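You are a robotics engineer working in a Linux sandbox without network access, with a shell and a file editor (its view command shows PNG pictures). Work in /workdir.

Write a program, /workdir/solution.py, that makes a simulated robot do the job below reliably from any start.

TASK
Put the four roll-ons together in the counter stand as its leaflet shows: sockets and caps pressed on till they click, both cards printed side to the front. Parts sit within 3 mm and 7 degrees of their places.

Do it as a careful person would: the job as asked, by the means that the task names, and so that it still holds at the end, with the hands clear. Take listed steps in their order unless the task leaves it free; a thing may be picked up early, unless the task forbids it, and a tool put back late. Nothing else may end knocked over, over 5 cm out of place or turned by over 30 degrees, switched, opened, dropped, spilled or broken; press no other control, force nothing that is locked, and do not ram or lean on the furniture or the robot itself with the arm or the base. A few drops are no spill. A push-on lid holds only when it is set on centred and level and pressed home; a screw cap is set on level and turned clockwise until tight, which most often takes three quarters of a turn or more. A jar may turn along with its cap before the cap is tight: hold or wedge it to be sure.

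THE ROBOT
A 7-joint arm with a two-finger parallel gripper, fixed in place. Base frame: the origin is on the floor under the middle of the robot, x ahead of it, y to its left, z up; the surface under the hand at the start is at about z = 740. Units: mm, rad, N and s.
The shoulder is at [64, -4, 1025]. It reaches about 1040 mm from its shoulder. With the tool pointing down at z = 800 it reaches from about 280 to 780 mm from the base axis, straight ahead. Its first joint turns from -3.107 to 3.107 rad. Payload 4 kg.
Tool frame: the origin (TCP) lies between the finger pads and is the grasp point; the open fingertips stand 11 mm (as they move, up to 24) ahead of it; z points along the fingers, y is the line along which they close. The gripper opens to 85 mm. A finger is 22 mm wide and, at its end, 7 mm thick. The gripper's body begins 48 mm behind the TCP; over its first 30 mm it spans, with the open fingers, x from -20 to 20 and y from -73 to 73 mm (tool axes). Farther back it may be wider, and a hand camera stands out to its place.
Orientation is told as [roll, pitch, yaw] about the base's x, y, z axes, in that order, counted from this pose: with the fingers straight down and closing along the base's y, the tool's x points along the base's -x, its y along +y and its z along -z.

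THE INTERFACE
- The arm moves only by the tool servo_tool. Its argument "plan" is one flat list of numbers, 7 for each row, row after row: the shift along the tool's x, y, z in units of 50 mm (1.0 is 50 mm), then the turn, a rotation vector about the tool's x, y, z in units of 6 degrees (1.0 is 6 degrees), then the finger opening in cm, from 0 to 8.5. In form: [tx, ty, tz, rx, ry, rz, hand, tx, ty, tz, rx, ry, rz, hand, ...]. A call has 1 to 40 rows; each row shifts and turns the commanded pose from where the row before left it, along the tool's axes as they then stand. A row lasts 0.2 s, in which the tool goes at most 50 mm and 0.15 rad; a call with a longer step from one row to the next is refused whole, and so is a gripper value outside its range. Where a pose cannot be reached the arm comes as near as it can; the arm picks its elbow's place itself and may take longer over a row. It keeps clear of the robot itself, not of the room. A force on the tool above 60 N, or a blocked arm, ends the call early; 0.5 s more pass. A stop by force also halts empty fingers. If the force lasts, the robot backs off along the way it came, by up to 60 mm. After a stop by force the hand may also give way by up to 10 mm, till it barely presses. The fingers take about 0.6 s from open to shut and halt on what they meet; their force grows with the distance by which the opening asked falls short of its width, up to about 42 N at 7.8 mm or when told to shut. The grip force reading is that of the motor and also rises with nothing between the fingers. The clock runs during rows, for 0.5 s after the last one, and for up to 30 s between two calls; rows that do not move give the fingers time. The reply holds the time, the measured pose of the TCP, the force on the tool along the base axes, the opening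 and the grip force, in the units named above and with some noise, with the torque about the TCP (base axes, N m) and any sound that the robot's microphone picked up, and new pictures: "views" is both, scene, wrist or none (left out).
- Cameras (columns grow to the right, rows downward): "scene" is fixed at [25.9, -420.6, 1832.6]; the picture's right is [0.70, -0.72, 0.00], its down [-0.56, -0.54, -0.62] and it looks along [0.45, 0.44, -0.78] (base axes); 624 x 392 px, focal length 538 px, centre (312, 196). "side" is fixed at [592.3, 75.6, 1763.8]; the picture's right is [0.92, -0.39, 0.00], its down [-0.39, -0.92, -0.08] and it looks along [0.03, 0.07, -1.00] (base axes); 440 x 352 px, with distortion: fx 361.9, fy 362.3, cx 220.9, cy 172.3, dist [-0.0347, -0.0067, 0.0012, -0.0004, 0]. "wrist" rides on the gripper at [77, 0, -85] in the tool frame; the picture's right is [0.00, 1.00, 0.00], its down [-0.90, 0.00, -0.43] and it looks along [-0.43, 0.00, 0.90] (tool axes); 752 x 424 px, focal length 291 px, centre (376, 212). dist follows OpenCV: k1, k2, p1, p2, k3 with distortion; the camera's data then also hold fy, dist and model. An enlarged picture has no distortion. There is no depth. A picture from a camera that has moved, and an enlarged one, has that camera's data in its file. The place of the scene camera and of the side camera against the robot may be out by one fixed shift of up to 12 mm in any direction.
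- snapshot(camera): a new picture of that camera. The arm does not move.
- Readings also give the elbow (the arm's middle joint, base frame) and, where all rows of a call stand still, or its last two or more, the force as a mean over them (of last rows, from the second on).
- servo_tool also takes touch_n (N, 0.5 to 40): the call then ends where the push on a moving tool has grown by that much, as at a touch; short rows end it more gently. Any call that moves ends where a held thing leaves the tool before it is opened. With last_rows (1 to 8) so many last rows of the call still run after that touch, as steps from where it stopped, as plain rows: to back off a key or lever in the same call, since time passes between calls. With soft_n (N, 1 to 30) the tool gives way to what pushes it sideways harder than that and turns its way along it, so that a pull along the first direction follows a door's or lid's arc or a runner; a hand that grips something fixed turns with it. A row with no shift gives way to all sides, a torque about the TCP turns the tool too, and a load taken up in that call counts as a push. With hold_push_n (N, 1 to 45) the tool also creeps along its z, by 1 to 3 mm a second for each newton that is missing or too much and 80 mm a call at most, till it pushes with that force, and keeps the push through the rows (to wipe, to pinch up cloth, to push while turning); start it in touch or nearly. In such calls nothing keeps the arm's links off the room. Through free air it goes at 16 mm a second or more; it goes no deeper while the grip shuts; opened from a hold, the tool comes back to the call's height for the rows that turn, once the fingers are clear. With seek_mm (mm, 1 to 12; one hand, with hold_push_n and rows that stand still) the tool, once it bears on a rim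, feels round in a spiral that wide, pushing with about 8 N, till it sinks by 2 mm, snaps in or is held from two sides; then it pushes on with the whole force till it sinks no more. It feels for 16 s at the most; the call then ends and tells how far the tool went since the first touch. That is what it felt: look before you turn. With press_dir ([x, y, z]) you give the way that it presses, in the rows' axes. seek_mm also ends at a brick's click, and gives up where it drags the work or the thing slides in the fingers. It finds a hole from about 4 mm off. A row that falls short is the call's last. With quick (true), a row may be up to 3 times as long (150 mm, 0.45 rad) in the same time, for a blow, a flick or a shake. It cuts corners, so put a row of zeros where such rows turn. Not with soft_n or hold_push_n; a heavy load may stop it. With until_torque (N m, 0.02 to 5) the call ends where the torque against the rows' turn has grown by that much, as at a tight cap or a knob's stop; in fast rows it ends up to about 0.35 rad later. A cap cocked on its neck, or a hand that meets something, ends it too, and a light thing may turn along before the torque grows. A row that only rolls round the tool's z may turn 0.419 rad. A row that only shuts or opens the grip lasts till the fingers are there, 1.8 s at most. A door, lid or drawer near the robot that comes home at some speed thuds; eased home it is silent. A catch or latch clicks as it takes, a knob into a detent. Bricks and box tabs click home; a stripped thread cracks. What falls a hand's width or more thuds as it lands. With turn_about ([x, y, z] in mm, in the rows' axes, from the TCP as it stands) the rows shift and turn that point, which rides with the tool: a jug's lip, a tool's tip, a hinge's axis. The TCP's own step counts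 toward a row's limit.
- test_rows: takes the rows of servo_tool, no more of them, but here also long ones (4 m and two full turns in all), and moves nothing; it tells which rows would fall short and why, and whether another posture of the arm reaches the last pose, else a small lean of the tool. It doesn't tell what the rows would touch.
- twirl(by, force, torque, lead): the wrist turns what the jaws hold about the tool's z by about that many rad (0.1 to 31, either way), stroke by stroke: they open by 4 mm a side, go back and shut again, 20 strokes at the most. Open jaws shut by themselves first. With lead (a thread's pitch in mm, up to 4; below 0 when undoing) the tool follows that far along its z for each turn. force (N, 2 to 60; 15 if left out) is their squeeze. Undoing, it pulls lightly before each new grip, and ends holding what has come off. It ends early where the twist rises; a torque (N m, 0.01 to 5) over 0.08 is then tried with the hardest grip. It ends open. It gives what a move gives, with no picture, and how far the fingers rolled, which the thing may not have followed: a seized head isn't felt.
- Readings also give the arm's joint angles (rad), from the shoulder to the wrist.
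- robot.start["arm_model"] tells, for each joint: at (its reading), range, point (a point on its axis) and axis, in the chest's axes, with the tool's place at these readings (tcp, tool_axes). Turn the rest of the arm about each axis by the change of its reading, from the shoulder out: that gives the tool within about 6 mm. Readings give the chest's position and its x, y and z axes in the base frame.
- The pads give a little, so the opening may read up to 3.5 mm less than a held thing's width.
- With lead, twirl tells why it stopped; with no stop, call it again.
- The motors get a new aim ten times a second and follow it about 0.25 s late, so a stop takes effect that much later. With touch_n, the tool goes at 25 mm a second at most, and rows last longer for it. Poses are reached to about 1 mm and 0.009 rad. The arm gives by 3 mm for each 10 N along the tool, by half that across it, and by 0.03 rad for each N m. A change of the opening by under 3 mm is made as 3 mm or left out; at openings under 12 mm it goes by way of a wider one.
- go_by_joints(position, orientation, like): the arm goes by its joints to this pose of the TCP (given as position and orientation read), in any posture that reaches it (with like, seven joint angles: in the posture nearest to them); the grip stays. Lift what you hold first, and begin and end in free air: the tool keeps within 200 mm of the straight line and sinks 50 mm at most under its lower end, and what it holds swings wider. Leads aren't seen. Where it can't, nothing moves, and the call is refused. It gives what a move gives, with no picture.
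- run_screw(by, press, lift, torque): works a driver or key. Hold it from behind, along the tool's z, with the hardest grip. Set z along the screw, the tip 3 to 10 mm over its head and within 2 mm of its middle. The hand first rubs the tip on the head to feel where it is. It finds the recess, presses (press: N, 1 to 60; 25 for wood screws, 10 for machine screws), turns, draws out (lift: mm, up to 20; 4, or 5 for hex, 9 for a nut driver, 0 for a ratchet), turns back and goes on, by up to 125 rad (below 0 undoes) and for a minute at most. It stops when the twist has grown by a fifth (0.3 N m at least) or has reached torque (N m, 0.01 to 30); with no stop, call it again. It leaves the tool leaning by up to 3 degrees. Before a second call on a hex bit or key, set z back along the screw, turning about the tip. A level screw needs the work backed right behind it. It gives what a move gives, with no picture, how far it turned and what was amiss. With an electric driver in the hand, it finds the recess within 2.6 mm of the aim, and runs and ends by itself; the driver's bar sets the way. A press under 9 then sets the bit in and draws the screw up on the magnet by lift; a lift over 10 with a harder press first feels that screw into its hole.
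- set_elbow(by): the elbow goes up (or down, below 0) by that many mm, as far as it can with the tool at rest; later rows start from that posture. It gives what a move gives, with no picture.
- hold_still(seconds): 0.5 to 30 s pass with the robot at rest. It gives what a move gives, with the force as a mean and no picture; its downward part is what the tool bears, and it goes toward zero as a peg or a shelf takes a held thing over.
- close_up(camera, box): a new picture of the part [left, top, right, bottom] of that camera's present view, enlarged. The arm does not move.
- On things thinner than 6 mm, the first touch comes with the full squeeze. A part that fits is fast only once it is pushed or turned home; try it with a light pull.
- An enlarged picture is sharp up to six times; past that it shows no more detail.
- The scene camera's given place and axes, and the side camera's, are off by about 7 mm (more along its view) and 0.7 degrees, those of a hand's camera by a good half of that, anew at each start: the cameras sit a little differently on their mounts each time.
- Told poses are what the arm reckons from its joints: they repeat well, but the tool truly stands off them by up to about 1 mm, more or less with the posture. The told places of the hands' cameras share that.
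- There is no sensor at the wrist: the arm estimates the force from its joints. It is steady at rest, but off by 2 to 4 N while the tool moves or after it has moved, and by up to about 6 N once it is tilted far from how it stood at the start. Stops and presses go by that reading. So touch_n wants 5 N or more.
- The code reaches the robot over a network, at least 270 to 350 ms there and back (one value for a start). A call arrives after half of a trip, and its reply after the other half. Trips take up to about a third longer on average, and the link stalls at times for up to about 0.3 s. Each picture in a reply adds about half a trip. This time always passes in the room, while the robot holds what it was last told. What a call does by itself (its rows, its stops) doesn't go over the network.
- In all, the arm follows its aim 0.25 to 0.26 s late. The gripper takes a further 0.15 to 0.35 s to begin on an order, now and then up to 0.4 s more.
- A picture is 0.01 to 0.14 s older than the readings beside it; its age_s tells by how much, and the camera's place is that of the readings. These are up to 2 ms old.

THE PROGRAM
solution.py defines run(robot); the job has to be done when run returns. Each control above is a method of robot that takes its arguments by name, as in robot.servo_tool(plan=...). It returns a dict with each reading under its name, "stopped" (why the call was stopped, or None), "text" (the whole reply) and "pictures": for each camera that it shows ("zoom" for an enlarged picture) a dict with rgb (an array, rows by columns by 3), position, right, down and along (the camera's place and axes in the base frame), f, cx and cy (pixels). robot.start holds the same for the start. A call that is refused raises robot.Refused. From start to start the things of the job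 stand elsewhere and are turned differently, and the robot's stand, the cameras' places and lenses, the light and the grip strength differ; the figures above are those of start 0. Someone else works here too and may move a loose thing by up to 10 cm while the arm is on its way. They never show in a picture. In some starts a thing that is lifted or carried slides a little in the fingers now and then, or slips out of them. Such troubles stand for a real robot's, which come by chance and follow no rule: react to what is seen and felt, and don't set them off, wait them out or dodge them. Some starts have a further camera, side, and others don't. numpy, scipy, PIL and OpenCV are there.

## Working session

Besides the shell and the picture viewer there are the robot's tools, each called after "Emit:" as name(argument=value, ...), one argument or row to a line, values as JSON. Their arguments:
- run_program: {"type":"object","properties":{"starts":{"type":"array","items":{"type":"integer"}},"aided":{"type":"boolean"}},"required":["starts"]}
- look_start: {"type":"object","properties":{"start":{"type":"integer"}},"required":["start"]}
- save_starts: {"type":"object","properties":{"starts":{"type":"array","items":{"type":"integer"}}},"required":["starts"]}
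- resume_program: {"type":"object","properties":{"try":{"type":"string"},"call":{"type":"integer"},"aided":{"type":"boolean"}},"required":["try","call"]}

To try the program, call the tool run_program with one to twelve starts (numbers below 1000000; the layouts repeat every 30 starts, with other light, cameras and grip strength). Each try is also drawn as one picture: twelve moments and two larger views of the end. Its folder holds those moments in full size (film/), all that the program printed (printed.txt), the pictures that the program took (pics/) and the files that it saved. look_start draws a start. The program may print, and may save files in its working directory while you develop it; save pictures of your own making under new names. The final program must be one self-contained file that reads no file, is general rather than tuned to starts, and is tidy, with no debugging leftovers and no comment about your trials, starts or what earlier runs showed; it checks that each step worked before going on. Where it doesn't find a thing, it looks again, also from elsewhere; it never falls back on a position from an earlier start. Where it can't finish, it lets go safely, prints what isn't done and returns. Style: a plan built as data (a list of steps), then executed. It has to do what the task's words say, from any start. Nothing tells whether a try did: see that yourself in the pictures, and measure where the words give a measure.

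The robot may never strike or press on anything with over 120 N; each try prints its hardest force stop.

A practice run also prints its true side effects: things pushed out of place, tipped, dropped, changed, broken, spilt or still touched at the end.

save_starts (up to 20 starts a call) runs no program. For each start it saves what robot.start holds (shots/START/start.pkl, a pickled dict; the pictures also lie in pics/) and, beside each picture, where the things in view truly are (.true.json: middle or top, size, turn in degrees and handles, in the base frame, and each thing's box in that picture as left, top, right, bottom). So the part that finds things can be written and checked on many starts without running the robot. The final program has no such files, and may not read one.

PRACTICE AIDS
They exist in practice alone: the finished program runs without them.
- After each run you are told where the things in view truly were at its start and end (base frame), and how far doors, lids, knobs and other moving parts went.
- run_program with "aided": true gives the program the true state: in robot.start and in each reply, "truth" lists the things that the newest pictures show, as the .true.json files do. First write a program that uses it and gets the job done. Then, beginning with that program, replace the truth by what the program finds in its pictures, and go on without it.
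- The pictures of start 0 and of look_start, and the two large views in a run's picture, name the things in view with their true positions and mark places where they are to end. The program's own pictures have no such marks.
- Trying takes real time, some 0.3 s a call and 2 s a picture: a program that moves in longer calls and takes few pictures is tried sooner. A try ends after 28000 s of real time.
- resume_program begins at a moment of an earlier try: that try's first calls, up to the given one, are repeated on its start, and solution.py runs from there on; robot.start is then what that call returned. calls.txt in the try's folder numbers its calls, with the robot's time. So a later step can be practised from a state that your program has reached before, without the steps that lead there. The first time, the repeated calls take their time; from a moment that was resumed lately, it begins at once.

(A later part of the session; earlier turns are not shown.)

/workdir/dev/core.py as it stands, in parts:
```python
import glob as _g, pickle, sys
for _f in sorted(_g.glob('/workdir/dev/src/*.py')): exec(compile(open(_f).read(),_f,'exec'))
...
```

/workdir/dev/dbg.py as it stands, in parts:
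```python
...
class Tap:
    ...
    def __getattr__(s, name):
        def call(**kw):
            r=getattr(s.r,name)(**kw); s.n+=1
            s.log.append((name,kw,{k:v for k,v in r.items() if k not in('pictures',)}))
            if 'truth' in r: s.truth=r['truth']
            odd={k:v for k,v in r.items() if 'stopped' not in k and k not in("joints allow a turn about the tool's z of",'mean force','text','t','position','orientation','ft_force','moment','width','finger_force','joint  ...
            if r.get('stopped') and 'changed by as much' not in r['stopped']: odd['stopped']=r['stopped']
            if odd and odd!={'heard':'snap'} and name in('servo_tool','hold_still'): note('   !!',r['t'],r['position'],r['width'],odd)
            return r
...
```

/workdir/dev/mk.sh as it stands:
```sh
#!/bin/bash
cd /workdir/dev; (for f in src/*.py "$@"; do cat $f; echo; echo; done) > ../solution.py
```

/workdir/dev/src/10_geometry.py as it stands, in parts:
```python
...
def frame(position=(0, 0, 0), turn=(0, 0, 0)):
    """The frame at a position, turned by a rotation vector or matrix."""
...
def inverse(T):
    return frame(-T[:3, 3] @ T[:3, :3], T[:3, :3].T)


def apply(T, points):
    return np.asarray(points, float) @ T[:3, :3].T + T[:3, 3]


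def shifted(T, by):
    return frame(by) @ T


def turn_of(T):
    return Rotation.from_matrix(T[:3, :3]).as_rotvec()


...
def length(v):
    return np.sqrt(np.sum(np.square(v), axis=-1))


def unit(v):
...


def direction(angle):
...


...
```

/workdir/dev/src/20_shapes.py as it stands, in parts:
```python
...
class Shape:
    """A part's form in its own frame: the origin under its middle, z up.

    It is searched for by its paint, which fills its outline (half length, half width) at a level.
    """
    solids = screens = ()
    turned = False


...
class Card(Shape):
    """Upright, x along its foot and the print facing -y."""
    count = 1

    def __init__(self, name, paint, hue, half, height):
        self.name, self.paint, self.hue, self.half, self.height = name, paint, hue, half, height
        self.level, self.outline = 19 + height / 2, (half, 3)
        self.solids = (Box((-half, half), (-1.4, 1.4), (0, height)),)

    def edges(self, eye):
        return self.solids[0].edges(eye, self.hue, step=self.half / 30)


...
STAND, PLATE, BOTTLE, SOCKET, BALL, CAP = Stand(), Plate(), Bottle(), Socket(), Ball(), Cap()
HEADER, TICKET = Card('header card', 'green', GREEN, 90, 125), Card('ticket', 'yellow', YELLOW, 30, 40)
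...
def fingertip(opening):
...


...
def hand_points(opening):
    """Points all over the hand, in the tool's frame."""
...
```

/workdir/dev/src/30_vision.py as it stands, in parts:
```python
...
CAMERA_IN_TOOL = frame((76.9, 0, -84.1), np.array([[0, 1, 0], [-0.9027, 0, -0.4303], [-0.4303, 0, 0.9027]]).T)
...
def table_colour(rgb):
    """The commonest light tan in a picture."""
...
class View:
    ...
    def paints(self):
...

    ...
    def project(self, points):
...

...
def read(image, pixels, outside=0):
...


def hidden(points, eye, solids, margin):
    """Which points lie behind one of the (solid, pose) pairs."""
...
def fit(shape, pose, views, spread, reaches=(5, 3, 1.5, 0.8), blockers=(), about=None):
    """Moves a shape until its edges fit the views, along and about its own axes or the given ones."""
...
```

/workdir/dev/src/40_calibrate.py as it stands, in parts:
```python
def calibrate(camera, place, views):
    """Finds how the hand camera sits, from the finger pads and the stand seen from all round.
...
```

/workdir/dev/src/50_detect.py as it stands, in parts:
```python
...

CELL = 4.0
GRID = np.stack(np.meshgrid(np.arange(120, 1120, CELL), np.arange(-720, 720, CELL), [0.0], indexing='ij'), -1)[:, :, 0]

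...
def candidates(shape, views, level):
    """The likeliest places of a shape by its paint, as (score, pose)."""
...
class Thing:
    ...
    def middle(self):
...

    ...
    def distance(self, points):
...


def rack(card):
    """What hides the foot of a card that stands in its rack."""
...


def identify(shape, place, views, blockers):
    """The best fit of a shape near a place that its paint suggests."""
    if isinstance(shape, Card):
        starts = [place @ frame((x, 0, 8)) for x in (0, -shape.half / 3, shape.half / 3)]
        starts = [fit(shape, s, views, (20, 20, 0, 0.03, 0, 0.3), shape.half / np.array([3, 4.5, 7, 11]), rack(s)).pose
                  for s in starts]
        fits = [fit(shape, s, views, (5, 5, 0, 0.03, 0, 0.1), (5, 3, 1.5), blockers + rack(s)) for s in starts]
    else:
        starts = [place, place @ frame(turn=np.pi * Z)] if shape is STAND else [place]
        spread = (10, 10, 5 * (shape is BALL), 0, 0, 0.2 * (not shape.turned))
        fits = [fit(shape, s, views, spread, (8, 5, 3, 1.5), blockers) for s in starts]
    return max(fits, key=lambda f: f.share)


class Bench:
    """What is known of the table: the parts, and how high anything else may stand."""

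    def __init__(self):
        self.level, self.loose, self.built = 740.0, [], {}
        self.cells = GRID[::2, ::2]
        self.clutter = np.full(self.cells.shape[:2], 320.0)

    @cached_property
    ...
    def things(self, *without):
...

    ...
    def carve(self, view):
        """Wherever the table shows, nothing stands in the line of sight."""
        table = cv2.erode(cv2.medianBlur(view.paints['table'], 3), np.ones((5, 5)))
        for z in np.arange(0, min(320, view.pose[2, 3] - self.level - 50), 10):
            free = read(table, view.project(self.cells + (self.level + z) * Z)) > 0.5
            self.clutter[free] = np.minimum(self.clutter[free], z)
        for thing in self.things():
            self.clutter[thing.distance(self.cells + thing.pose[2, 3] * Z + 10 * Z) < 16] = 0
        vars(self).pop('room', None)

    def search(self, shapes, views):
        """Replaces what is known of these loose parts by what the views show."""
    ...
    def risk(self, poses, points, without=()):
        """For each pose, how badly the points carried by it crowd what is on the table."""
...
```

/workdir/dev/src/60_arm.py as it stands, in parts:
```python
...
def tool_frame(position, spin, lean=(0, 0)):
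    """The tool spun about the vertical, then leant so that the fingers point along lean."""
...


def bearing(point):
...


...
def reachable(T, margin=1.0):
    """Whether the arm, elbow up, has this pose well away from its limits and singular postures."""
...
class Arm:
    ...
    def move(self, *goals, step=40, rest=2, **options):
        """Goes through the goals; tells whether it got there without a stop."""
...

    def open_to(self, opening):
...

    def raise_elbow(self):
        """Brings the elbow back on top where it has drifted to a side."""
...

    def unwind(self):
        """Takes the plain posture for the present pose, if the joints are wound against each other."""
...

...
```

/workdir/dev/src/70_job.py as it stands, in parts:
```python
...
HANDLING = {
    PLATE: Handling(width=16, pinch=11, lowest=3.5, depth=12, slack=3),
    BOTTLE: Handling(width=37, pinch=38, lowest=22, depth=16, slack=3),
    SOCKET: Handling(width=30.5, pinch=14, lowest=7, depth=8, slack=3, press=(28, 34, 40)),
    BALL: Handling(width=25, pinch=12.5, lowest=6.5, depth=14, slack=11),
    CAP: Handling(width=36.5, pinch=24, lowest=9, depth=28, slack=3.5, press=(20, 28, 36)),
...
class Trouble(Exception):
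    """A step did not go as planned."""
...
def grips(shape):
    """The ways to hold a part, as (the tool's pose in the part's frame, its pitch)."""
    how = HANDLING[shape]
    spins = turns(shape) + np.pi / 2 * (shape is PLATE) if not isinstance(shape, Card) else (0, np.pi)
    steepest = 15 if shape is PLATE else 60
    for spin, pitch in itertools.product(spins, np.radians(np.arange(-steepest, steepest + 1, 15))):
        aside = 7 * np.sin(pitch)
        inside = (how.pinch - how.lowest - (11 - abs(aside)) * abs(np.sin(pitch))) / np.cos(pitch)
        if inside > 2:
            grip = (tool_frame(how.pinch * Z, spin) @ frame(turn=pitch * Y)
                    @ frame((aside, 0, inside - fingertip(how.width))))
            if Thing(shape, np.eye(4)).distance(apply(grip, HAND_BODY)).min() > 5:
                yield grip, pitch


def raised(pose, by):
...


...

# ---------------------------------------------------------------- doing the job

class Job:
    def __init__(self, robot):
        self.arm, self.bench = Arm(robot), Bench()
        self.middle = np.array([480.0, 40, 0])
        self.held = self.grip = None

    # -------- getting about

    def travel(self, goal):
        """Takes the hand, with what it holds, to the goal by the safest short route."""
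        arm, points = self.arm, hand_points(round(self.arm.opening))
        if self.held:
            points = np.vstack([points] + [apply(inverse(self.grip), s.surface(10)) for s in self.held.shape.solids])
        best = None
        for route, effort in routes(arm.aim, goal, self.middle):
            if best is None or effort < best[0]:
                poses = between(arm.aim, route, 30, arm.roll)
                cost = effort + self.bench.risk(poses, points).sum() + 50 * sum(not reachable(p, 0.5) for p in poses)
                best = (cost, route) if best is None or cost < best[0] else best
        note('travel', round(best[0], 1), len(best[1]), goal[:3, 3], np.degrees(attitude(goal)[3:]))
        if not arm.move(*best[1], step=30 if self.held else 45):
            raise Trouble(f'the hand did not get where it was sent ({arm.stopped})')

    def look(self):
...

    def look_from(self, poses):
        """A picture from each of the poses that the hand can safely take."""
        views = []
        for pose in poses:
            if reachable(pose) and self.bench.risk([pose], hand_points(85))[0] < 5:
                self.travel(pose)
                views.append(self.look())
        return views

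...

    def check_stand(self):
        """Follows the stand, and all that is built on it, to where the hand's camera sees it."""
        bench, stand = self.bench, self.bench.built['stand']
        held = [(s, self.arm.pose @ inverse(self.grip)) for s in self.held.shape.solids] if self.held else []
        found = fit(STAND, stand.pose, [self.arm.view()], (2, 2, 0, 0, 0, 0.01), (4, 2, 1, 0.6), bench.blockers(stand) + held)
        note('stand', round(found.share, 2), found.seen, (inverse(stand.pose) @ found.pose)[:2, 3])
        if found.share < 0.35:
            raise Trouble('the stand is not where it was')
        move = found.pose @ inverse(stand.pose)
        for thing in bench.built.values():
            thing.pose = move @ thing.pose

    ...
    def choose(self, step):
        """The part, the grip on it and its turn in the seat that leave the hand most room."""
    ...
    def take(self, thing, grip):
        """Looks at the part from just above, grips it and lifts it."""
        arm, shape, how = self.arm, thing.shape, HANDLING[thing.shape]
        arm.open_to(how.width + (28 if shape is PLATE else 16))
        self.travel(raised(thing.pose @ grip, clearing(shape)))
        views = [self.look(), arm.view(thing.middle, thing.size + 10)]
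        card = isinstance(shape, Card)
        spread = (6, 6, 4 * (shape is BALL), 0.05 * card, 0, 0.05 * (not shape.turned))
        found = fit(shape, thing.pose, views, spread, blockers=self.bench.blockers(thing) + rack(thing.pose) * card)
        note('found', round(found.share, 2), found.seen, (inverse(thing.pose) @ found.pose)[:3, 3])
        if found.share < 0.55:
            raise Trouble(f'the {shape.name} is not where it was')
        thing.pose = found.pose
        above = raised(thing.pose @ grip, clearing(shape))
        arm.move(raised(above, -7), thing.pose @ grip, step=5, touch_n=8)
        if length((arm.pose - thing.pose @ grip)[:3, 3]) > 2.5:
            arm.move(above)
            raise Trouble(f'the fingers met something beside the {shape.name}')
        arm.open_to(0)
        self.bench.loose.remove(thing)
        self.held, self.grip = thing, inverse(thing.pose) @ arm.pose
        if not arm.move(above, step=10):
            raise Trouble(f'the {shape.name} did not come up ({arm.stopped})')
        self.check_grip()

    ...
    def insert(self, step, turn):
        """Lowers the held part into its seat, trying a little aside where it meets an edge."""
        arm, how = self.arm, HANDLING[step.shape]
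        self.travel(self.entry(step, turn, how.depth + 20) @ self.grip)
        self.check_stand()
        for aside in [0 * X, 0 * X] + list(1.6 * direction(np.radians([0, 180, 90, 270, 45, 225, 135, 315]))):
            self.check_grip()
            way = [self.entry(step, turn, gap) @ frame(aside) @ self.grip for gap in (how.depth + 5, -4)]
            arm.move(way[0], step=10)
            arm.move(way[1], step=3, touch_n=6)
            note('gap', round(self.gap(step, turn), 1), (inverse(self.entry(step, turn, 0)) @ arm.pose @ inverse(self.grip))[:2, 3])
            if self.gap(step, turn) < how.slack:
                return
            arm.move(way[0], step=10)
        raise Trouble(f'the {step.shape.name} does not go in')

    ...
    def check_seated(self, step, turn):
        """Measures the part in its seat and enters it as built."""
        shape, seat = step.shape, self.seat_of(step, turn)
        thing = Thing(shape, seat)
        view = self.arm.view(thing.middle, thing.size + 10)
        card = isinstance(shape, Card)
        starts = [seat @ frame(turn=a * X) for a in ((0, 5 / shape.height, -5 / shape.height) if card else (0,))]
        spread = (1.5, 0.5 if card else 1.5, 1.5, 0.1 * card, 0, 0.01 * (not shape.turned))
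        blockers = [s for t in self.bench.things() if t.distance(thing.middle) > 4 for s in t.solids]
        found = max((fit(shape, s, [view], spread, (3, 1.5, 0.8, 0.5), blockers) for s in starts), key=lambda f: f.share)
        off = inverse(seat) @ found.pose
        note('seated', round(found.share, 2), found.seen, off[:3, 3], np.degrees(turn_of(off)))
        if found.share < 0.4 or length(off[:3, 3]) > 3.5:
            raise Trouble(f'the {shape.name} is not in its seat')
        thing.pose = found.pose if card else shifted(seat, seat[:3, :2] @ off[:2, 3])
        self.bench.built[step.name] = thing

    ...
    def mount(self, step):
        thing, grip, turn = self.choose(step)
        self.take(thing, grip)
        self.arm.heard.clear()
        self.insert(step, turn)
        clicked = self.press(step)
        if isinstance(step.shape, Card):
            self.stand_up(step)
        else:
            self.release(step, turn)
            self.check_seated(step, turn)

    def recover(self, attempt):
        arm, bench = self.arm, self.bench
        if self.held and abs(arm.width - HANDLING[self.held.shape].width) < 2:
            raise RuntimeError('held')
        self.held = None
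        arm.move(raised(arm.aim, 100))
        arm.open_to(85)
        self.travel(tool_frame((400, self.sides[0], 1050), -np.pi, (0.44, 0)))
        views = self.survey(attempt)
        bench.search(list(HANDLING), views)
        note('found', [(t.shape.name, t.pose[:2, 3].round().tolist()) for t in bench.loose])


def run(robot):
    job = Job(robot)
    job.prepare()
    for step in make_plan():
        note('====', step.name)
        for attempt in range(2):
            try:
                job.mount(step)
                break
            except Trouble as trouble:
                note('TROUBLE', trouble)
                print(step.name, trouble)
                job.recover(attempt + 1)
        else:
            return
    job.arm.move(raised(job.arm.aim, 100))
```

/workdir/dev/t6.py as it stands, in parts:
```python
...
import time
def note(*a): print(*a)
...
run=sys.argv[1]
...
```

View /workdir/v/a.png

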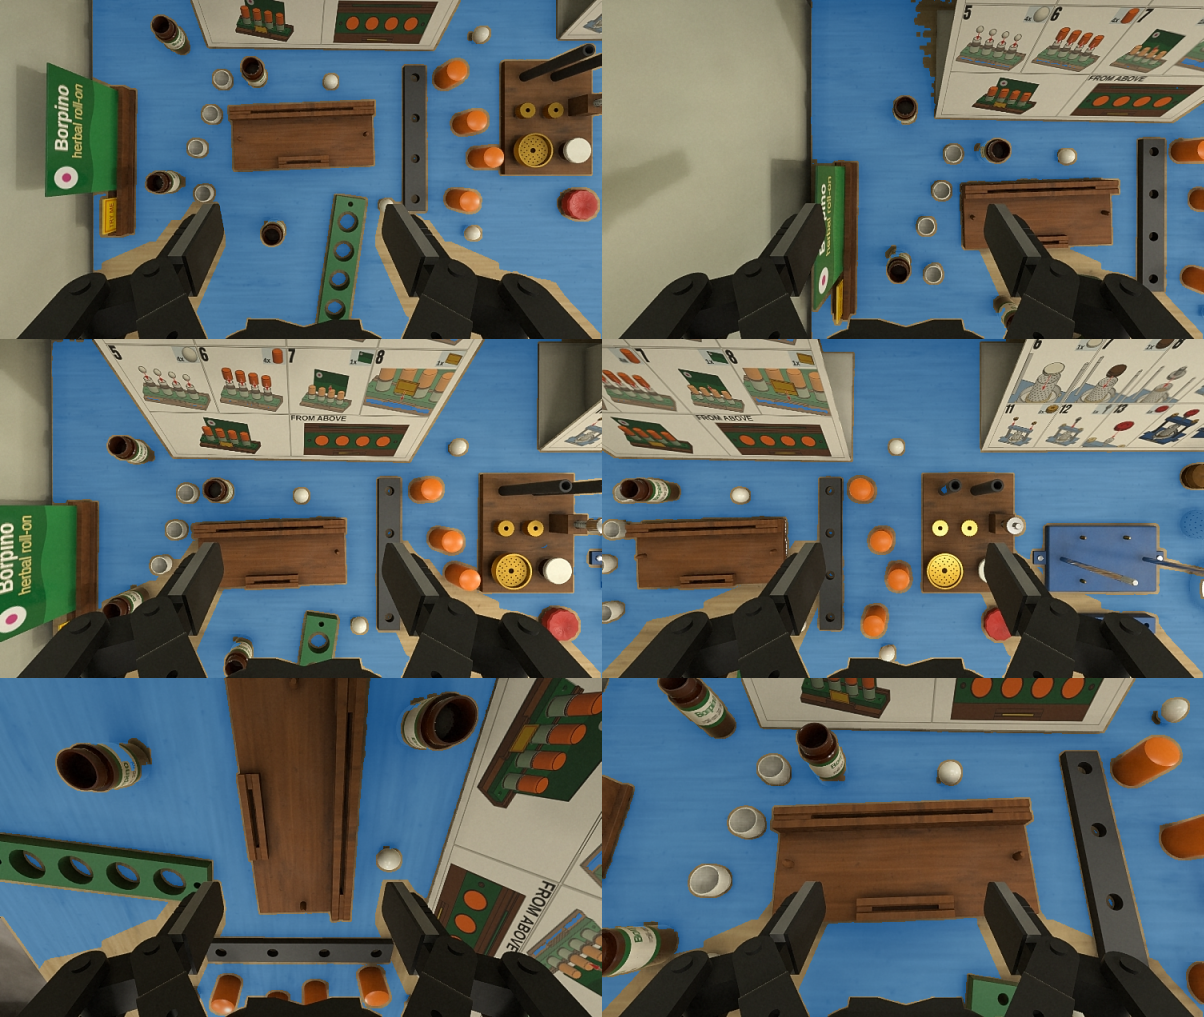

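```bash
cd /workdir/dev && python3 - <<'E'
def sub(f,a,b):
    s=open(f).read(); assert s.count(a)==1,(f,a,s.count(a)); open(f,'w').write(s.replace(a,b))
f='src/50_detect.py'
sub(f,"""        table = cv2.erode(cv2.medianBlur(view.paints['table'], 3), np.ones((5, 5)))
""","""        patches = ndimage.label(cv2.erode(cv2.medianBlur(view.paints['table'], 3), np.ones((5, 5))))[0]
        areas = np.bincount(patches.ravel(), patches.ravel() > 0)
        table = (areas > max(areas.max() / 5, 4000))[patches].astype(np.float32)
""")
sub(f,"""            self.clutter[thing.distance(self.cells + thing.pose[2, 3] * Z + 10 * Z) < 16] = 0
""","""            berth, height = (50, RACK_HEIGHT) if thing.shape.flat and thing in self.loose else (16, 0)
            near = thing.distance(self.cells + thing.middle[2] * Z) < berth
            self.clutter[near] = np.minimum(self.clutter[near], height)
""")
sub(f,"CELL = 4.0\n","CELL, RACK_HEIGHT = 4.0, 31.0\n")
sub(f,"if isinstance(shape, Card):","if shape.flat:")
sub(f,"""class Bench:""",'''def print_side(card, views, blockers):
    """Above 0 where the print is on the side that the card's pose has it, below 0 where it is not."""
    shape, votes = card.shape, 0
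    face = np.stack(np.meshgrid(np.linspace(4 - shape.half, shape.half - 4, 100), 0, np.linspace(25, shape.height - 3, 40)), -1)
    for view in views:
        eye = view.pose[:3, 3]
        facing = -unit(eye - card.middle) @ card.pose[:3, 1]
        points = apply(card.pose, face.reshape(-1, 3) - 1.4 * np.sign(facing) * Y)
        pixels = view.project(points)[None]
        seen = (read(view.free, pixels)[0] > 0.9) & ~hidden(points, eye, blockers, 2)
        if abs(facing) > 0.25 and seen.mean() > 0.25:
            tints = unit(read(view.colours, pixels)[0][seen])
            printed = np.mean(length(tints - np.median(tints, axis=0)) > 0.12)
            note('print', round(facing, 2), round(seen.mean(), 2), round(printed, 3))
            votes += facing * (1 if printed > 0.025 else -1)
    return votes


class Bench:''')
f='src/20_shapes.py'
sub(f,"    turned = False\n","    turned = flat = False\n")
sub(f,'''    count = 1

    def __init__(self, name''','''    count, flat = 1, True

    def __init__(self, name''')

f='src/70_job.py'
s=open(f).read().replace('isinstance(step.shape, Card)','step.shape.flat').replace('isinstance(shape, Card)','shape.flat'); open(f,'w').write(s)
sub(f,"""        if inside > 2:
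            grip = (tool_frame(how.pinch * Z, spin) @ frame(turn=pitch * Y)
                    @ frame((aside, 0, inside - fingertip(how.width))))
""","""        along = 25 * (shape is HEADER and pitch == 0)
        if inside > 2 and not (shape.flat and pitch < 0):
            grip = (tool_frame(how.pinch * Z, spin) @ frame(turn=pitch * Y)
                    @ frame((aside + along, 0, inside - fingertip(how.width))))
""")
sub(f,"""# ---------------------------------------------------------------- doing the job
""",'''def vantages(target):
    """Poses of the tool from which its camera looks at a point from different sides."""
    out, height = direction(bearing(target)), 230
    for back, aside in ((0, -150), (120, 0), (0, 150), (-90, 0), (120, -150), (120, 150), (0, 0), (230, -90), (230, 90)):
        eye = target - back * out + aside * np.cross(Z, out) + height * Z
        tool = tool_frame((0, 0, 0), bearing(target) - np.pi, (0.36 + np.arctan2(back, height)) * out)
        yield shifted(tool, eye - apply(tool, CAMERA_IN_TOOL[:3, 3]))


# ---------------------------------------------------------------- doing the job
''')
sub(f,"""        if not arm.move(*best[1], step=30 if self.held else 45):
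            raise Trouble(f'the hand did not get where it was sent ({arm.stopped})')
""","""        if not arm.move(*best[1], step=22 if self.held else 45):
            raise Trouble(f'the hand did not get where it was sent ({arm.stopped})')
        arm.raise_elbow()
""")
s=open(f).read()
a=s.index('    def look_from'); b=s.index('    def check_stand')
s=s[:a]+'''    def look_round(self, target, radius, count):
        """Enlarged pictures of a spot from up to that many sides."""
        views = []
        self.arm.open_to(85)
        for pose in vantages(target):
            if len(views) < count and reachable(pose) and self.bench.risk([pose], hand_points(85))[0] < 3:
                self.travel(pose)
                views.append(self.arm.view(target, radius))
        if not views:
            raise Trouble('no room to look at a part')
        return views

    # -------- finding things

    def go_home(self):
        arm = self.arm
        arm.raise_elbow()
        arm.move(raised(arm.aim, max(0, 1000 - arm.aim[2, 3])), HOME)
        arm.open_to(85)
        arm.raise_elbow()
        arm.unwind()

    def first_look(self):
        """Learns the table's colour and width from high over its middle."""
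        self.go_home()
        view = self.arm.view()
        self.arm.camera.table_colour = table_colour(view.rgb)
        self.bench.carve(view)
        bare = self.bench.cells[self.bench.clutter == 0]
        self.sides = np.clip(np.percentile(bare[:, 1], (0.5, 99.5)) + (160, -160), -300, 400)
        self.middle[1] = self.sides.mean()
        return view

    def survey(self, turn=0):
        """Pictures of the whole table; each turn takes them from other places."""
        aside, z = 45 * np.sin(2.0 * turn), 1050 - 25 * (turn % 3)
        ys = np.linspace(self.sides[0], self.sides[1] - abs(aside), 3) + aside
        spots = [(490, y, 0.15) for y in ys] + [(660, y, 0.44) for y in ys[::-1]]
        views = []
        for x, y, lean in spots:
            self.arm.move(tool_frame((x, y, z), -np.pi, (lean, 0)))
            self.arm.raise_elbow()
            views.append(self.look())
        return views

    def prepare(self):
        """Finds the stand, calibrates the camera on it and finds the parts."""
        arm, bench = self.arm, self.bench
        views = [self.first_look()] + self.survey()
        places = candidates(STAND, views, bench.level)
        if not places or places[0][0] < 0.6:
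            raise Trouble('no stand in sight')
        stand = bench.built['stand'] = Thing(STAND, places[0][1])
        close = []
        for offset, spin, lean in (((0, 0, 160), -0.5, 0), ((-40, 0, 160), -1, 0.6), ((0, 0, 160), -1.5, 0)):
            self.travel(tool_frame(stand.pose[:3, 3] + offset, spin * np.pi, (lean, 0)))
            close += [arm.view(), arm.view(stand.middle, 110)]
        found = calibrate(arm.camera, stand.pose, close[::2] + close[1::2] + views)
        if found.share < 0.65:
            raise Trouble('the stand does not look as expected')
        stand.pose, bench.level = found.pose, found.pose[2, 3]
        self.take_stock(views + close[::2])

    def take_stock(self, views):
        bench = self.bench
        bench.clutter[:] = 320
        bench.search(list(HANDLING), views)
        for view in views:
            bench.carve(view)
        note('found', sorted((t.shape.name[:2], *t.pose[:2, 3].round().astype(int).tolist()) for t in bench.things()))

    def inspect_card(self, card):
        """Measures a card in its rack and tells its printed side."""
        views = self.look_round(card.middle, card.size + 25, 3)
        blockers = self.bench.blockers(card) + rack(card.pose)
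        found = fit(card.shape, card.pose, views, (6, 6, 3, 0.05, 0.01, 0.05), blockers=blockers)
        note('card', round(found.share, 2), found.seen, (inverse(card.pose) @ found.pose)[:3, 3], found.pose[:3, 3], np.degrees(turn_of(found.pose)))
        card.pose = found.pose
        side = print_side(card, views, blockers)
        if found.share < 0.55 or side == 0:
            raise Trouble(f'the {card.shape.name} is not where it was')
        card.pose = card.pose @ frame(turn=np.pi * Z * (side < 0))
        self.look()

'''+s[b:]
s=s.replace("""class Job:
""","""HOME = tool_frame((550, 40, 1060), -np.pi, (0.36, 0))


class Job:
""")
s=s.replace("""        spread = (6, 6, 4 * (shape is BALL), 0.05 * card, 0, 0.05 * (not shape.turned))
""","""        spread = (0.5 if card else 6, 6, 4 * (shape is BALL), 0.05 * card, 0, 0.05 * (not shape.turned))
""")
s=s.replace("""        for aside in [0 * X, 0 * X] + list(1.6 * direction(np.radians([0, 180, 90, 270, 45, 225, 135, 315]))):
""","""        asides = (np.outer([3, -3, 6, -6, 9, -9, 12, -12], X) if step.shape.flat
                  else 1.6 * direction(np.radians([0, 180, 90, 270, 45, 225, 135, 315])))
        for aside in [0 * X, 0 * X, *asides]:
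""")
s=s.replace("if found.share < 0.4 or length(off","if found.share < (0.25 if shape is BALL else 0.4) or length(off")
s=s.replace("""        thing, grip, turn = self.choose(step)
""","""        for card in [t for t in self.bench.loose if t.shape is step.shape and t.shape.flat]:
            self.inspect_card(card)
        thing, grip, turn = self.choose(step)
""")
a=s.index("        arm.move(raised(arm.aim, 100))"); b=s.index("def run(")
s=s[:a]+'''        arm.move(raised(arm.aim, 100))
        self.travel(HOME)
        self.go_home()
        self.take_stock([self.arm.view()] + self.survey(attempt))


'''+s[b:]
open(f,'w').write(s)
sub('dbg.py',"""if odd and odd!={'heard':'snap'} and name in('servo_tool','hold_still')""","""for k in('hardest press of base, trunk or arm so far','stops so far'): odd.pop(k,0)
            if odd and odd!={'heard':'snap'} and name in('servo_tool','hold_still','go_by_joints')""")
E
cat > t8.py <<'E'
from core import *
for g,p in grips(HEADER): print(np.degrees(p).round(), g[:3,3], apply(g,CAMERA_IN_TOOL[:3,3]))
print(reachable(HOME),[reachable(tool_frame((x,y,z),-np.pi,(l,0))) for x,l in((490,.15),(660,.44)) for y in(-345,0,400) for z in (1050,1000)])
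for t in ((350,0,760),(615,100,780),(654,549,810),(934,275,770),(450,400,770)): print(t,[int(reachable(v)) for v in vantages(np.array(t,float))])
E
python3 t8.py; sed -i 's/^import glob as _g, pickle, sys/import glob as _g, pickle, sys\ndef note(*a): print(*a)/' core.py; python3 t6.py 016_start3 | tail -1; ./mk.sh dbg.py
```

```text
0.0 [-25.      0.    123.346] [-101.9      0.     207.446]
15.0 [  1.437   0.    125.364] [-51.076   0.    226.501]
30.0 [  3.224   0.    125.585] [-21.323   0.    236.867]
45.0 [  3.994   0.    123.994] [  9.085   0.    237.838]
0.0 [ 25.     -0.    123.346] [101.9    -0.    207.446]
15.0 [ -1.437   0.    125.364] [ 51.076  -0.    226.501]
30.0 [ -3.224   0.    125.585] [ 21.323  -0.    236.867]
45.0 [ -3.994   0.    123.994] [ -9.085   0.    237.838]
True [np.True_, np.True_, np.True_, np.True_, np.True_, np.True_, np.True_, np.True_, np.True_, np.True_, np.True_, np.True_]
(350, 0, 760) [0, 0, 0, 1, 0, 0, 0, 0, 0]
(615, 100, 780) [1, 0, 1, 1, 0, 0, 1, 0, 0]
(654, 549, 810) [1, 0, 1, 0, 1, 1, 1, 0, 0]
(934, 275, 770) [0, 0, 0, 0, 1, 1, 0, 0, 0]
(450, 400, 770) [1, 0, 1, 1, 0, 0, 1, 0, 0]
11.215335845947266
```

```bash
cd /workdir/dev && python3 - <<'E'
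f='src/70_job.py'
s=open(f).read()
a=s.index('def vantages'); b=s.index('# ---------------------------------------------------------------- doing the job')
s=s[:a]+'''def vantages(target):
    """Poses of the tool from which its camera looks at a point from different sides."""
    out, height = direction(bearing(target)), 230
    for back, aside in ((0, -150), (120, 0), (0, 150), (-90, 0), (120, -150), (120, 150), (-90, -150), (-90, 150),
                        (0, 0), (230, -90), (230, 90)):
        eye = target - back * out + aside * np.cross(Z, out) + height * Z
        tools = [tool_frame((0, 0, 0), bearing(target) - np.pi, (lean + np.arctan2(back, height)) * out)
                 for lean in (0.36, 0.2, 0.05)]
        poses = [shifted(tool, eye - apply(tool, CAMERA_IN_TOOL[:3, 3])) for tool in tools]
        yield from [pose for pose in poses if reachable(pose)][:1]


'''+s[b:]
s=s.replace("if len(views) < count and reachable(pose) and self","if len(views) < count and self")
open(f,'w').write(s)
E
cat > t8.py <<'E'
from core import *
for t in ((300,0,760),(350,0,760),(615,100,780),(654,549,810),(934,275,770),(450,400,770)): print(t,[(apply(v,CAMERA_IN_TOOL[:3,3])-t)[:2].round().tolist() for v in vantages(np.array(t,float))])
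E
python3 t8.py; ./mk.sh dbg.py
```

```text
(300, 0, 760) [[90.0, 0.0], [90.0, -150.0], [90.0, 150.0]]
(350, 0, 760) [[90.0, 0.0], [90.0, -150.0], [90.0, 150.0]]
(615, 100, 780) [[27.0, -148.0], [-27.0, 148.0], [89.0, 16.0], [-91.0, -169.0], [-145.0, 126.0], [115.0, -132.0], [62.0, 164.0], [0.0, 0.0]]
(654, 549, 810) [[102.0, -110.0], [-88.0, -81.0], [-102.0, 110.0], [14.0, -192.0], [-190.0, 29.0], [0.0, 0.0], [-108.0, -222.0], [-230.0, -90.0]]
(934, 275, 770) [[-114.0, -36.0], [-69.0, -179.0], [-159.0, 107.0], [-192.0, -155.0], [-246.0, 17.0]]
(450, 400, 770) [[107.0, -105.0], [-107.0, 105.0], [63.0, 64.0], [24.0, -191.0], [-191.0, 19.0], [170.0, -40.0], [-45.0, 169.0], [0.0, 0.0]]
```

Emit:
run_program(
  starts=[1,4,7,8,9,10,11,12],
)

```text
start 1: the program ran to its end; ended at 810 s after 409 calls; force stops 1, the hardest at 60 N; side effects: none; picture: runs/017_start1/film.png
truly, at the start (base frame, mm): wooden counter stand middle [583.0, 68.0, 756.0], turned -92.0 degrees; green well plate middle [366.0, 21.0, 748.0], turned 35.0 degrees; green header card middle [596.0, 438.0, 810.0], turned -3.0 degrees; yellow ticket middle [462.0, 444.0, 768.0], turned -3.0 degrees; brown roll-on bottle middle [710.0, 81.0, 772.0], turned -133.0 degrees; white roller ball middle [355.0, -157.0, 752.0], turned -152.0 degrees; brown roll-on bottle middle [406.0, 351.0, 772.0], turned 71.0 degrees; white roller ball middle [684.0, -18.0, 752.0], turned 97.0 degrees; brown roll-on bottle middle [413.0, 271.0, 772.0], turned 2.0 degrees; white roller ball middle [705.0, -232.0, 752.0], turned -123.0 degrees; brown roll-on bottle middle [498.0, 362.0, 772.0], turned 135.0 degrees; white roller ball middle [707.0, 197.0, 752.0], turned 129.0 degrees;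 white ball socket middle [406.0, 189.0, 750.0], turned -67.0 degrees; orange cap middle [457.0, -207.0, 760.0], turned -100.0 degrees; white ball socket middle [474.0, 205.0, 750.0], turned 86.0 degrees; orange cap middle [565.0, -218.0, 760.0], turned -67.0 degrees
truly, at the end (base frame, mm): wooden counter stand middle [583.0, 68.0, 756.0], turned -92.0 degrees; green well plate middle [584.0, 68.0, 764.0], turned 88.0 degrees; green header card middle [596.0, 438.0, 810.0], turned -3.0 degrees; yellow ticket middle [462.0, 444.0, 768.0], turned -3.0 degrees; brown roll-on bottle middle [587.0, 150.0, 788.0], turned -150.0 degrees; white roller ball middle [583.0, 40.0, 831.0], turned -154.0 degrees; brown roll-on bottle middle [585.0, 95.0, 788.0], turned 70.0 degrees; white roller ball middle [585.0, 95.0, 831.0], turned 95.0 degrees; brown roll-on bottle middle [582.0, -14.0, 788.0], turned -1.0 degrees; white roller ball middle [587.0, 150.0, 831.0], turned -136.0 degrees; brown roll-on bottle middle [584.0, 40.0, 788.0], turned 134.0 degrees; white roller ball middle [582.0, -14.0, 831.0], turned 128.0 degrees; white ball socket middle [585.0, 95.0, 822.0], turned -68.0 degrees; orange cap middle [584.0, 40.0, 828.0], turned -102.0 degrees; white ball socket middle [582.0, -14.0, 822.0], turned 84.0 degrees; orange cap middle [582.0, -14.0, 828.0], turned -54.0 degrees
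plate the plate is not where it was
header card the hand did not get where it was sent (stopped in row 15: the force on the tool passed its limit at 60 N (the readings are from after the stop); the commanded pose is now the measured one)
header card the hand did not get where it was sent (None)

start 4: the program ran to its end; ended at 826 s after 393 calls; force stops 0; side effects: none; picture: runs/017_start4/film.png
truly, at the start (base frame, mm): wooden counter stand middle [615.0, 70.0, 756.0], turned -90.0 degrees; green well plate middle [377.0, 129.0, 748.0], turned 166.0 degrees; green header card middle [738.0, 454.0, 810.0], turned -1.0 degrees; yellow ticket middle [604.0, 454.0, 768.0], turned -1.0 degrees; brown roll-on bottle middle [716.0, 191.0, 772.0], turned -85.0 degrees; white roller ball middle [498.0, -23.0, 752.0], turned 107.0 degrees; brown roll-on bottle middle [413.0, 361.0, 772.0], turned 42.0 degrees; white roller ball middle [730.0, -103.0, 759.0], turned -58.0 degrees; brown roll-on bottle middle [722.0, -20.0, 772.0], turned -76.0 degrees; white roller ball middle [469.0, -322.0, 752.0], turned -80.0 degrees; brown roll-on bottle middle [502.0, 340.0, 772.0], turned 8.0 degrees; white roller ball middle [424.0, 29.0, 752.0], turned -107.0 degrees; white ball socket middle [566.0, 318.0, 750.0], turned -117.0 degrees; orange cap middle [421.0, -140.0, 760.0], turned -17.0 degrees; white ball socket middle [500.0, 285.0, 750.0], turned -74.0 degrees; orange cap middle [509.0, -179.0, 760.0], turned -100.0 degrees
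truly, at the end (base frame, mm): wooden counter stand middle [615.0, 70.0, 756.0], turned -90.0 degrees; green well plate middle [616.0, 70.0, 764.0], turned 90.0 degrees; green header card middle [738.0, 454.0, 810.0], turned -1.0 degrees; yellow ticket middle [604.0, 454.0, 768.0], turned -1.0 degrees; brown roll-on bottle middle [617.0, 152.0, 788.0], turned -116.0 degrees; white roller ball middle [616.0, -11.0, 831.0], turned 105.0 degrees; brown roll-on bottle middle [617.0, 44.0, 788.0], turned 44.0 degrees; white roller ball middle [616.0, 152.0, 831.0], turned -122.0 degrees; brown roll-on bottle middle [617.0, -11.0, 788.0], turned -46.0 degrees; white roller ball middle [614.0, 98.0, 831.0], turned -79.0 degrees; brown roll-on bottle middle [615.0, 98.0, 788.0], turned 8.0 degrees; white roller ball middle [616.0, 43.0, 831.0], turned -108.0 degrees; white ball socket middle [617.0, 44.0, 822.0], turned -115.0 degrees; orange cap middle [617.0, 44.0, 828.0], turned -17.0 degrees; white ball socket middle [615.0, 98.0, 822.0], turned -73.0 degrees; orange cap middle [615.0, 98.0, 828.0], turned -100.0 degrees
header card the hand did not get where it was sent (stopped in row 2: the arm was blocked (hand on something outside); the commanded pose is now the measured one)
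header card the hand did not get where it was sent (stopped in row 14: the arm was blocked; the commanded pose is now the measured one)

start 7: the program ran to its end; ended at 277 s after 128 calls; force stops 0; side effects: none; picture: runs/017_start7/film.png
truly, at the start (base frame, mm): wooden counter stand middle [600.0, 45.0, 756.0], turned -92.0 degrees; green well plate middle [495.0, 70.0, 748.0], turned -90.0 degrees; green header card middle [743.0, 432.0, 810.0], turned -7.0 degrees; yellow ticket middle [609.0, 446.0, 768.0], turned -7.0 degrees; brown roll-on bottle middle [366.0, 242.0, 772.0], turned 108.0 degrees; white roller ball middle [365.0, 45.0, 752.0], turned -56.0 degrees; brown roll-on bottle middle [362.0, 112.0, 772.0], turned -86.0 degrees; white roller ball middle [705.0, 28.0, 752.0], turned -111.0 degrees; brown roll-on bottle middle [934.0, 275.0, 772.0], turned 76.0 degrees; white roller ball middle [583.0, -209.0, 752.0], turned 75.0 degrees; brown roll-on bottle middle [703.0, 102.0, 772.0], turned 67.0 degrees; white roller ball middle [815.0, -296.0, 752.0], turned 174.0 degrees; white ball socket middle [471.0, 234.0, 750.0], turned -114.0 degrees; orange cap middle [416.0, -102.0, 760.0], turned -108.0 degrees; white ball socket middle [590.0, 263.0, 750.0], turned -76.0 degrees; orange cap middle [503.0, -226.0, 760.0], turned -77.0 degrees
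truly, at the end (base frame, mm): wooden counter stand middle [600.0, 45.0, 756.0], turned -92.0 degrees; green well plate middle [600.0, 45.0, 764.0], turned -92.0 degrees; green header card middle [743.0, 432.0, 810.0], turned -7.0 degrees; yellow ticket middle [609.0, 446.0, 768.0], turned -7.0 degrees; brown roll-on bottle middle [599.0, 17.0, 788.0], turned 107.0 degrees; white roller ball middle [365.0, 45.0, 752.0], turned -56.0 degrees; brown roll-on bottle middle [601.0, 71.0, 788.0], turned -87.0 degrees; white roller ball middle [705.0, 28.0, 752.0], turned -111.0 degrees; brown roll-on bottle middle [934.0, 275.0, 772.0], turned 76.0 degrees; white roller ball middle [583.0, -209.0, 752.0], turned 75.0 degrees; brown roll-on bottle middle [597.0, -36.0, 788.0], turned 36.0 degrees; white roller ball middle [815.0, -296.0, 752.0], turned 174.0 degrees; white ball socket middle [471.0, 234.0, 750.0], turned -114.0 degrees; orange cap middle [416.0, -102.0, 760.0], turned -108.0 degrees; white ball socket middle [590.0, 263.0, 750.0], turned -76.0 degrees; orange cap middle [503.0, -226.0, 760.0], turned -77.0 degrees
bottle 4 no bottle within reach
bottle 4 no bottle within reach

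start 8: the program ran to its end; ended at 864 s after 433 calls; force stops 0; side effects: roll ticket is still touched; picture: runs/017_start8/film.png
truly, at the start (base frame, mm): wooden counter stand middle [615.0, 170.0, 756.0], turned -90.0 degrees; green well plate middle [425.0, 71.0, 748.0], turned 91.0 degrees; green header card middle [606.0, 525.0, 810.0], turned -2.0 degrees; yellow ticket middle [472.0, 528.0, 768.0], turned -2.0 degrees; brown roll-on bottle middle [424.0, 422.0, 772.0], turned 56.0 degrees; white roller ball middle [337.0, 173.0, 752.0], turned 60.0 degrees; brown roll-on bottle middle [397.0, 358.0, 772.0], turned 2.0 degrees; white roller ball middle [461.0, -157.0, 752.0], turned 127.0 degrees; brown roll-on bottle middle [492.0, 437.0, 772.0], turned 160.0 degrees; white roller ball middle [733.0, 235.0, 752.0], turned 63.0 degrees; brown roll-on bottle middle [496.0, 118.0, 772.0], turned -109.0 degrees; white roller ball middle [495.0, 12.0, 752.0], turned -120.0 degrees; white ball socket middle [469.0, 331.0, 750.0], turned 109.0 degrees; orange cap middle [398.0, -97.0, 760.0], turned -81.0 degrees; white ball socket middle [525.0, 326.0, 750.0], turned -95.0 degrees; orange cap middle [557.0, -89.0, 760.0], turned -119.0 degrees
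truly, at the end (base frame, mm): wooden counter stand middle [615.0, 172.0, 756.0], turned -91.0 degrees; green well plate middle [615.0, 173.0, 764.0], turned 89.0 degrees; green header card middle [660.0, 171.0, 818.0], turned -90.0 degrees; yellow ticket middle [564.0, 180.0, 784.0], turned -89.0 degrees; brown roll-on bottle middle [615.0, 92.0, 788.0], turned 56.0 degrees; white roller ball middle [616.0, 147.0, 831.0], turned 57.0 degrees; brown roll-on bottle middle [616.0, 200.0, 788.0], turned 16.0 degrees; white roller ball middle [616.0, 201.0, 831.0], turned 122.0 degrees; brown roll-on bottle middle [617.0, 254.0, 788.0], turned 160.0 degrees; white roller ball middle [617.0, 255.0, 831.0], turned 66.0 degrees; brown roll-on bottle middle [616.0, 146.0, 788.0], turned -110.0 degrees; white roller ball middle [616.0, 92.0, 831.0], turned -125.0 degrees; white ball socket middle [617.0, 254.0, 822.0], turned 109.0 degrees; orange cap middle [615.0, 92.0, 828.0], turned -81.0 degrees; white ball socket middle [615.0, 92.0, 822.0], turned -95.0 degrees; orange cap middle [616.0, 200.0, 828.0], turned -119.0 degrees
ticket the ticket does not go in
EXC RuntimeError('held')

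start 9: the program ran to its end; ended at 55 s after 27 calls; force stops 0; side effects: none; picture: runs/017_start9/film.png
truly, at the start (base frame, mm): wooden counter stand middle [615.0, 71.0, 756.0], turned -89.0 degrees; green well plate middle [502.0, 78.0, 748.0], turned 87.0 degrees; green header card middle [643.0, 406.0, 810.0], turned 2.0 degrees; yellow ticket middle [510.0, 398.0, 768.0], turned 2.0 degrees; brown roll-on bottle middle [376.0, 267.0, 772.0], turned 85.0 degrees; white roller ball middle [407.0, -251.0, 752.0], turned 84.0 degrees; brown roll-on bottle middle [390.0, 139.0, 772.0], turned -137.0 degrees; white roller ball middle [563.0, -106.0, 752.0], turned -140.0 degrees; brown roll-on bottle middle [633.0, 333.0, 772.0], turned 17.0 degrees; white roller ball middle [720.0, -83.0, 752.0], turned -15.0 degrees; brown roll-on bottle middle [658.0, 470.0, 772.0], turned -180.0 degrees; white roller ball middle [726.0, 115.0, 752.0], turned -19.0 degrees; white ball socket middle [554.0, 326.0, 750.0], turned -82.0 degrees; orange cap middle [425.0, -196.0, 760.0], turned -75.0 degrees; white ball socket middle [513.0, 258.0, 750.0], turned 18.0 degrees; orange cap middle [581.0, -229.0, 760.0], turned -79.0 degrees
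truly, at the end (base frame, mm): wooden counter stand middle [615.0, 71.0, 756.0], turned -89.0 degrees; green well plate middle [502.0, 78.0, 748.0], turned 87.0 degrees; green header card middle [643.0, 406.0, 810.0], turned 2.0 degrees; yellow ticket middle [510.0, 398.0, 768.0], turned 2.0 degrees; brown roll-on bottle middle [376.0, 267.0, 772.0], turned 85.0 degrees; white roller ball middle [407.0, -251.0, 752.0], turned 84.0 degrees; brown roll-on bottle middle [390.0, 139.0, 772.0], turned -137.0 degrees; white roller ball middle [563.0, -106.0, 752.0], turned -140.0 degrees; brown roll-on bottle middle [633.0, 333.0, 772.0], turned 17.0 degrees; white roller ball middle [720.0, -83.0, 752.0], turned -15.0 degrees; brown roll-on bottle middle [658.0, 470.0, 772.0], turned -180.0 degrees; white roller ball middle [726.0, 115.0, 752.0], turned -19.0 degrees; white ball socket middle [554.0, 326.0, 750.0], turned -82.0 degrees; orange cap middle [425.0, -196.0, 760.0], turned -75.0 degrees; white ball socket middle [513.0, 258.0, 750.0], turned 18.0 degrees; orange cap middle [581.0, -229.0, 760.0], turned -79.0 degrees
EXC Trouble('the stand does not look as expected')

start 10: the program ran to its end; ended at 268 s after 130 calls; force stops 0; side effects: none; picture: runs/017_start10/film.png
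truly, at the start (base frame, mm): wooden counter stand middle [608.0, 21.0, 756.0], turned -85.0 degrees; green well plate middle [488.0, 21.0, 748.0], turned -88.0 degrees; green header card middle [616.0, 343.0, 810.0], turned 8.0 degrees; yellow ticket middle [483.0, 323.0, 768.0], turned 8.0 degrees; brown roll-on bottle middle [311.0, 229.0, 772.0], turned -126.0 degrees; white roller ball middle [366.0, -1.0, 752.0], turned -95.0 degrees; brown roll-on bottle middle [792.0, 301.0, 772.0], turned 106.0 degrees; white roller ball middle [390.0, -79.0, 752.0], turned 88.0 degrees; brown roll-on bottle middle [423.0, 248.0, 772.0], turned -65.0 degrees; white roller ball middle [411.0, 98.0, 752.0], turned 99.0 degrees; brown roll-on bottle middle [595.0, 413.0, 772.0], turned 72.0 degrees; white roller ball middle [711.0, 94.0, 752.0], turned -40.0 degrees; white ball socket middle [510.0, 207.0, 750.0], turned -97.0 degrees; orange cap middle [359.0, -154.0, 760.0], turned -111.0 degrees; white ball socket middle [560.0, 248.0, 750.0], turned -96.0 degrees; orange cap middle [471.0, -238.0, 760.0], turned -84.0 degrees
truly, at the end (base frame, mm): wooden counter stand middle [608.0, 21.0, 756.0], turned -85.0 degrees; green well plate middle [608.0, 20.0, 764.0], turned -85.0 degrees; green header card middle [616.0, 343.0, 810.0], turned 8.0 degrees; yellow ticket middle [483.0, 323.0, 768.0], turned 8.0 degrees; brown roll-on bottle middle [606.0, 46.0, 788.0], turned -121.0 degrees; white roller ball middle [366.0, -1.0, 752.0], turned -95.0 degrees; brown roll-on bottle middle [615.0, -62.0, 788.0], turned 156.0 degrees; white roller ball middle [390.0, -79.0, 752.0], turned 88.0 degrees; brown roll-on bottle middle [610.0, -8.0, 788.0], turned -60.0 degrees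; white roller ball middle [411.0, 98.0, 752.0], turned 99.0 degrees; brown roll-on bottle middle [595.0, 413.0, 772.0], turned 72.0 degrees; white roller ball middle [711.0, 94.0, 752.0], turned -40.0 degrees; white ball socket middle [510.0, 207.0, 750.0], turned -97.0 degrees; orange cap middle [359.0, -154.0, 760.0], turned -111.0 degrees; white ball socket middle [560.0, 248.0, 750.0], turned -96.0 degrees; orange cap middle [471.0, -238.0, 760.0], turned -84.0 degrees
bottle 4 no bottle within reach
bottle 4 no bottle within reach

start 11: the program ran to its end; ended at 777 s after 391 calls; force stops 0; side effects: none; picture: runs/017_start11/film.png
truly, at the start (base frame, mm): wooden counter stand middle [609.0, -55.0, 756.0], turned -91.0 degrees; green well plate middle [372.0, 26.0, 748.0], turned -163.0 degrees; green header card middle [726.0, 300.0, 810.0], turned -13.0 degrees; yellow ticket middle [595.0, 328.0, 768.0], turned -13.0 degrees; brown roll-on bottle middle [735.0, 103.0, 772.0], turned 104.0 degrees; white roller ball middle [445.0, -351.0, 752.0], turned 69.0 degrees; brown roll-on bottle middle [411.0, 153.0, 772.0], turned -61.0 degrees; white roller ball middle [486.0, -297.0, 752.0], turned 167.0 degrees; brown roll-on bottle middle [732.0, -46.0, 772.0], turned 179.0 degrees; white roller ball middle [430.0, -97.0, 752.0], turned 90.0 degrees; brown roll-on bottle middle [729.0, 29.0, 772.0], turned 135.0 degrees; white roller ball middle [402.0, -154.0, 752.0], turned 53.0 degrees; white ball socket middle [480.0, 175.0, 750.0], turned -81.0 degrees; orange cap middle [428.0, -216.0, 760.0], turned -115.0 degrees; white ball socket middle [535.0, 146.0, 750.0], turned 115.0 degrees; orange cap middle [554.0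, -286.0, 760.0], turned -147.0 degrees
truly, at the end (base frame, mm): wooden counter stand middle [609.0, -55.0, 756.0], turned -91.0 degrees; green well plate middle [610.0, -54.0, 764.0], turned -91.0 degrees; green header card middle [652.0, -56.0, 818.0], turned -91.0 degrees; yellow ticket middle [563.0, -53.0, 776.0], turned -91.0 degrees; brown roll-on bottle middle [611.0, -27.0, 788.0], turned 73.0 degrees; white roller ball middle [608.0, -135.0, 831.0], turned 67.0 degrees; brown roll-on bottle middle [610.0, -81.0, 788.0], turned -62.0 degrees; white roller ball middle [611.0, 27.0, 831.0], turned 163.0 degrees; brown roll-on bottle middle [611.0, 27.0, 788.0], turned 148.0 degrees; white roller ball middle [610.0, -81.0, 831.0], turned 90.0 degrees; brown roll-on bottle middle [609.0, -136.0, 788.0], turned 149.0 degrees; white roller ball middle [611.0, -27.0, 831.0], turned 51.0 degrees; white ball socket middle [609.0, -136.0, 822.0], turned -82.0 degrees; orange cap middle [611.0, -27.0, 828.0], turned -146.0 degrees; white ball socket middle [611.0, -27.0, 822.0], turned 113.0 degrees; orange cap middle [610.0, -81.0, 828.0], turned -148.0 degrees

start 12: the program ran to its end; ended at 964 s after 465 calls; force stops 0; side effects: none; picture: runs/017_start12/film.png
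truly, at the start (base frame, mm): wooden counter stand middle [611.0, -24.0, 756.0], turned -89.0 degrees; green well plate middle [356.0, -78.0, 748.0], turned -12.0 degrees; green header card middle [719.0, 336.0, 810.0], turned 7.0 degrees; yellow ticket middle [586.0, 317.0, 768.0], turned 7.0 degrees; brown roll-on bottle middle [556.0, 227.0, 772.0], turned -19.0 degrees; white roller ball middle [826.0, -324.0, 752.0], turned 154.0 degrees; brown roll-on bottle middle [437.0, 273.0, 772.0], turned -56.0 degrees; white roller ball middle [381.0, -171.0, 752.0], turned 107.0 degrees; brown roll-on bottle middle [308.0, 299.0, 772.0], turned -133.0 degrees; white roller ball middle [709.0, -17.0, 752.0], turned -40.0 degrees; brown roll-on bottle middle [757.0, 241.0, 772.0], turned -110.0 degrees; white roller ball middle [484.0, -425.0, 752.0], turned -155.0 degrees; white ball socket middle [436.0, 104.0, 750.0], turned 98.0 degrees; orange cap middle [507.0, -296.0, 760.0], turned -80.0 degrees; white ball socket middle [514.0, 140.0, 750.0], turned -76.0 degrees; orange cap middle [566.0, -317.0, 760.0], turned -76.0 degrees
truly, at the end (base frame, mm): wooden counter stand middle [611.0, -24.0, 756.0], turned -89.0 degrees; green well plate middle [612.0, -25.0, 764.0], turned -89.0 degrees; green header card middle [656.0, -24.0, 818.0], turned -89.0 degrees; yellow ticket middle [566.0, -24.0, 776.0], turned -89.0 degrees; brown roll-on bottle middle [614.0, -106.0, 788.0], turned -24.0 degrees; white roller ball middle [612.0, 56.0, 831.0], turned 123.0 degrees; brown roll-on bottle middle [612.0, 3.0, 788.0], turned -86.0 degrees; white roller ball middle [614.0, -51.0, 831.0], turned 107.0 degrees; brown roll-on bottle middle [613.0, -51.0, 788.0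], turned -134.0 degrees; white roller ball middle [614.0, -106.0, 831.0], turned -39.0 degrees; brown roll-on bottle middle [612.0, 56.0, 788.0], turned -155.0 degrees; white roller ball middle [612.0, 3.0, 831.0], turned -154.0 degrees; white ball socket middle [614.0, -106.0, 822.0], turned 99.0 degrees; orange cap middle [614.0, -106.0, 828.0], turned -93.0 degrees; white ball socket middle [612.0, 3.0, 822.0], turned -76.0 degrees; orange cap middle [612.0, 56.0, 828.0], turned -75.0 degrees
bottle 3 the bottle is not where it was
```

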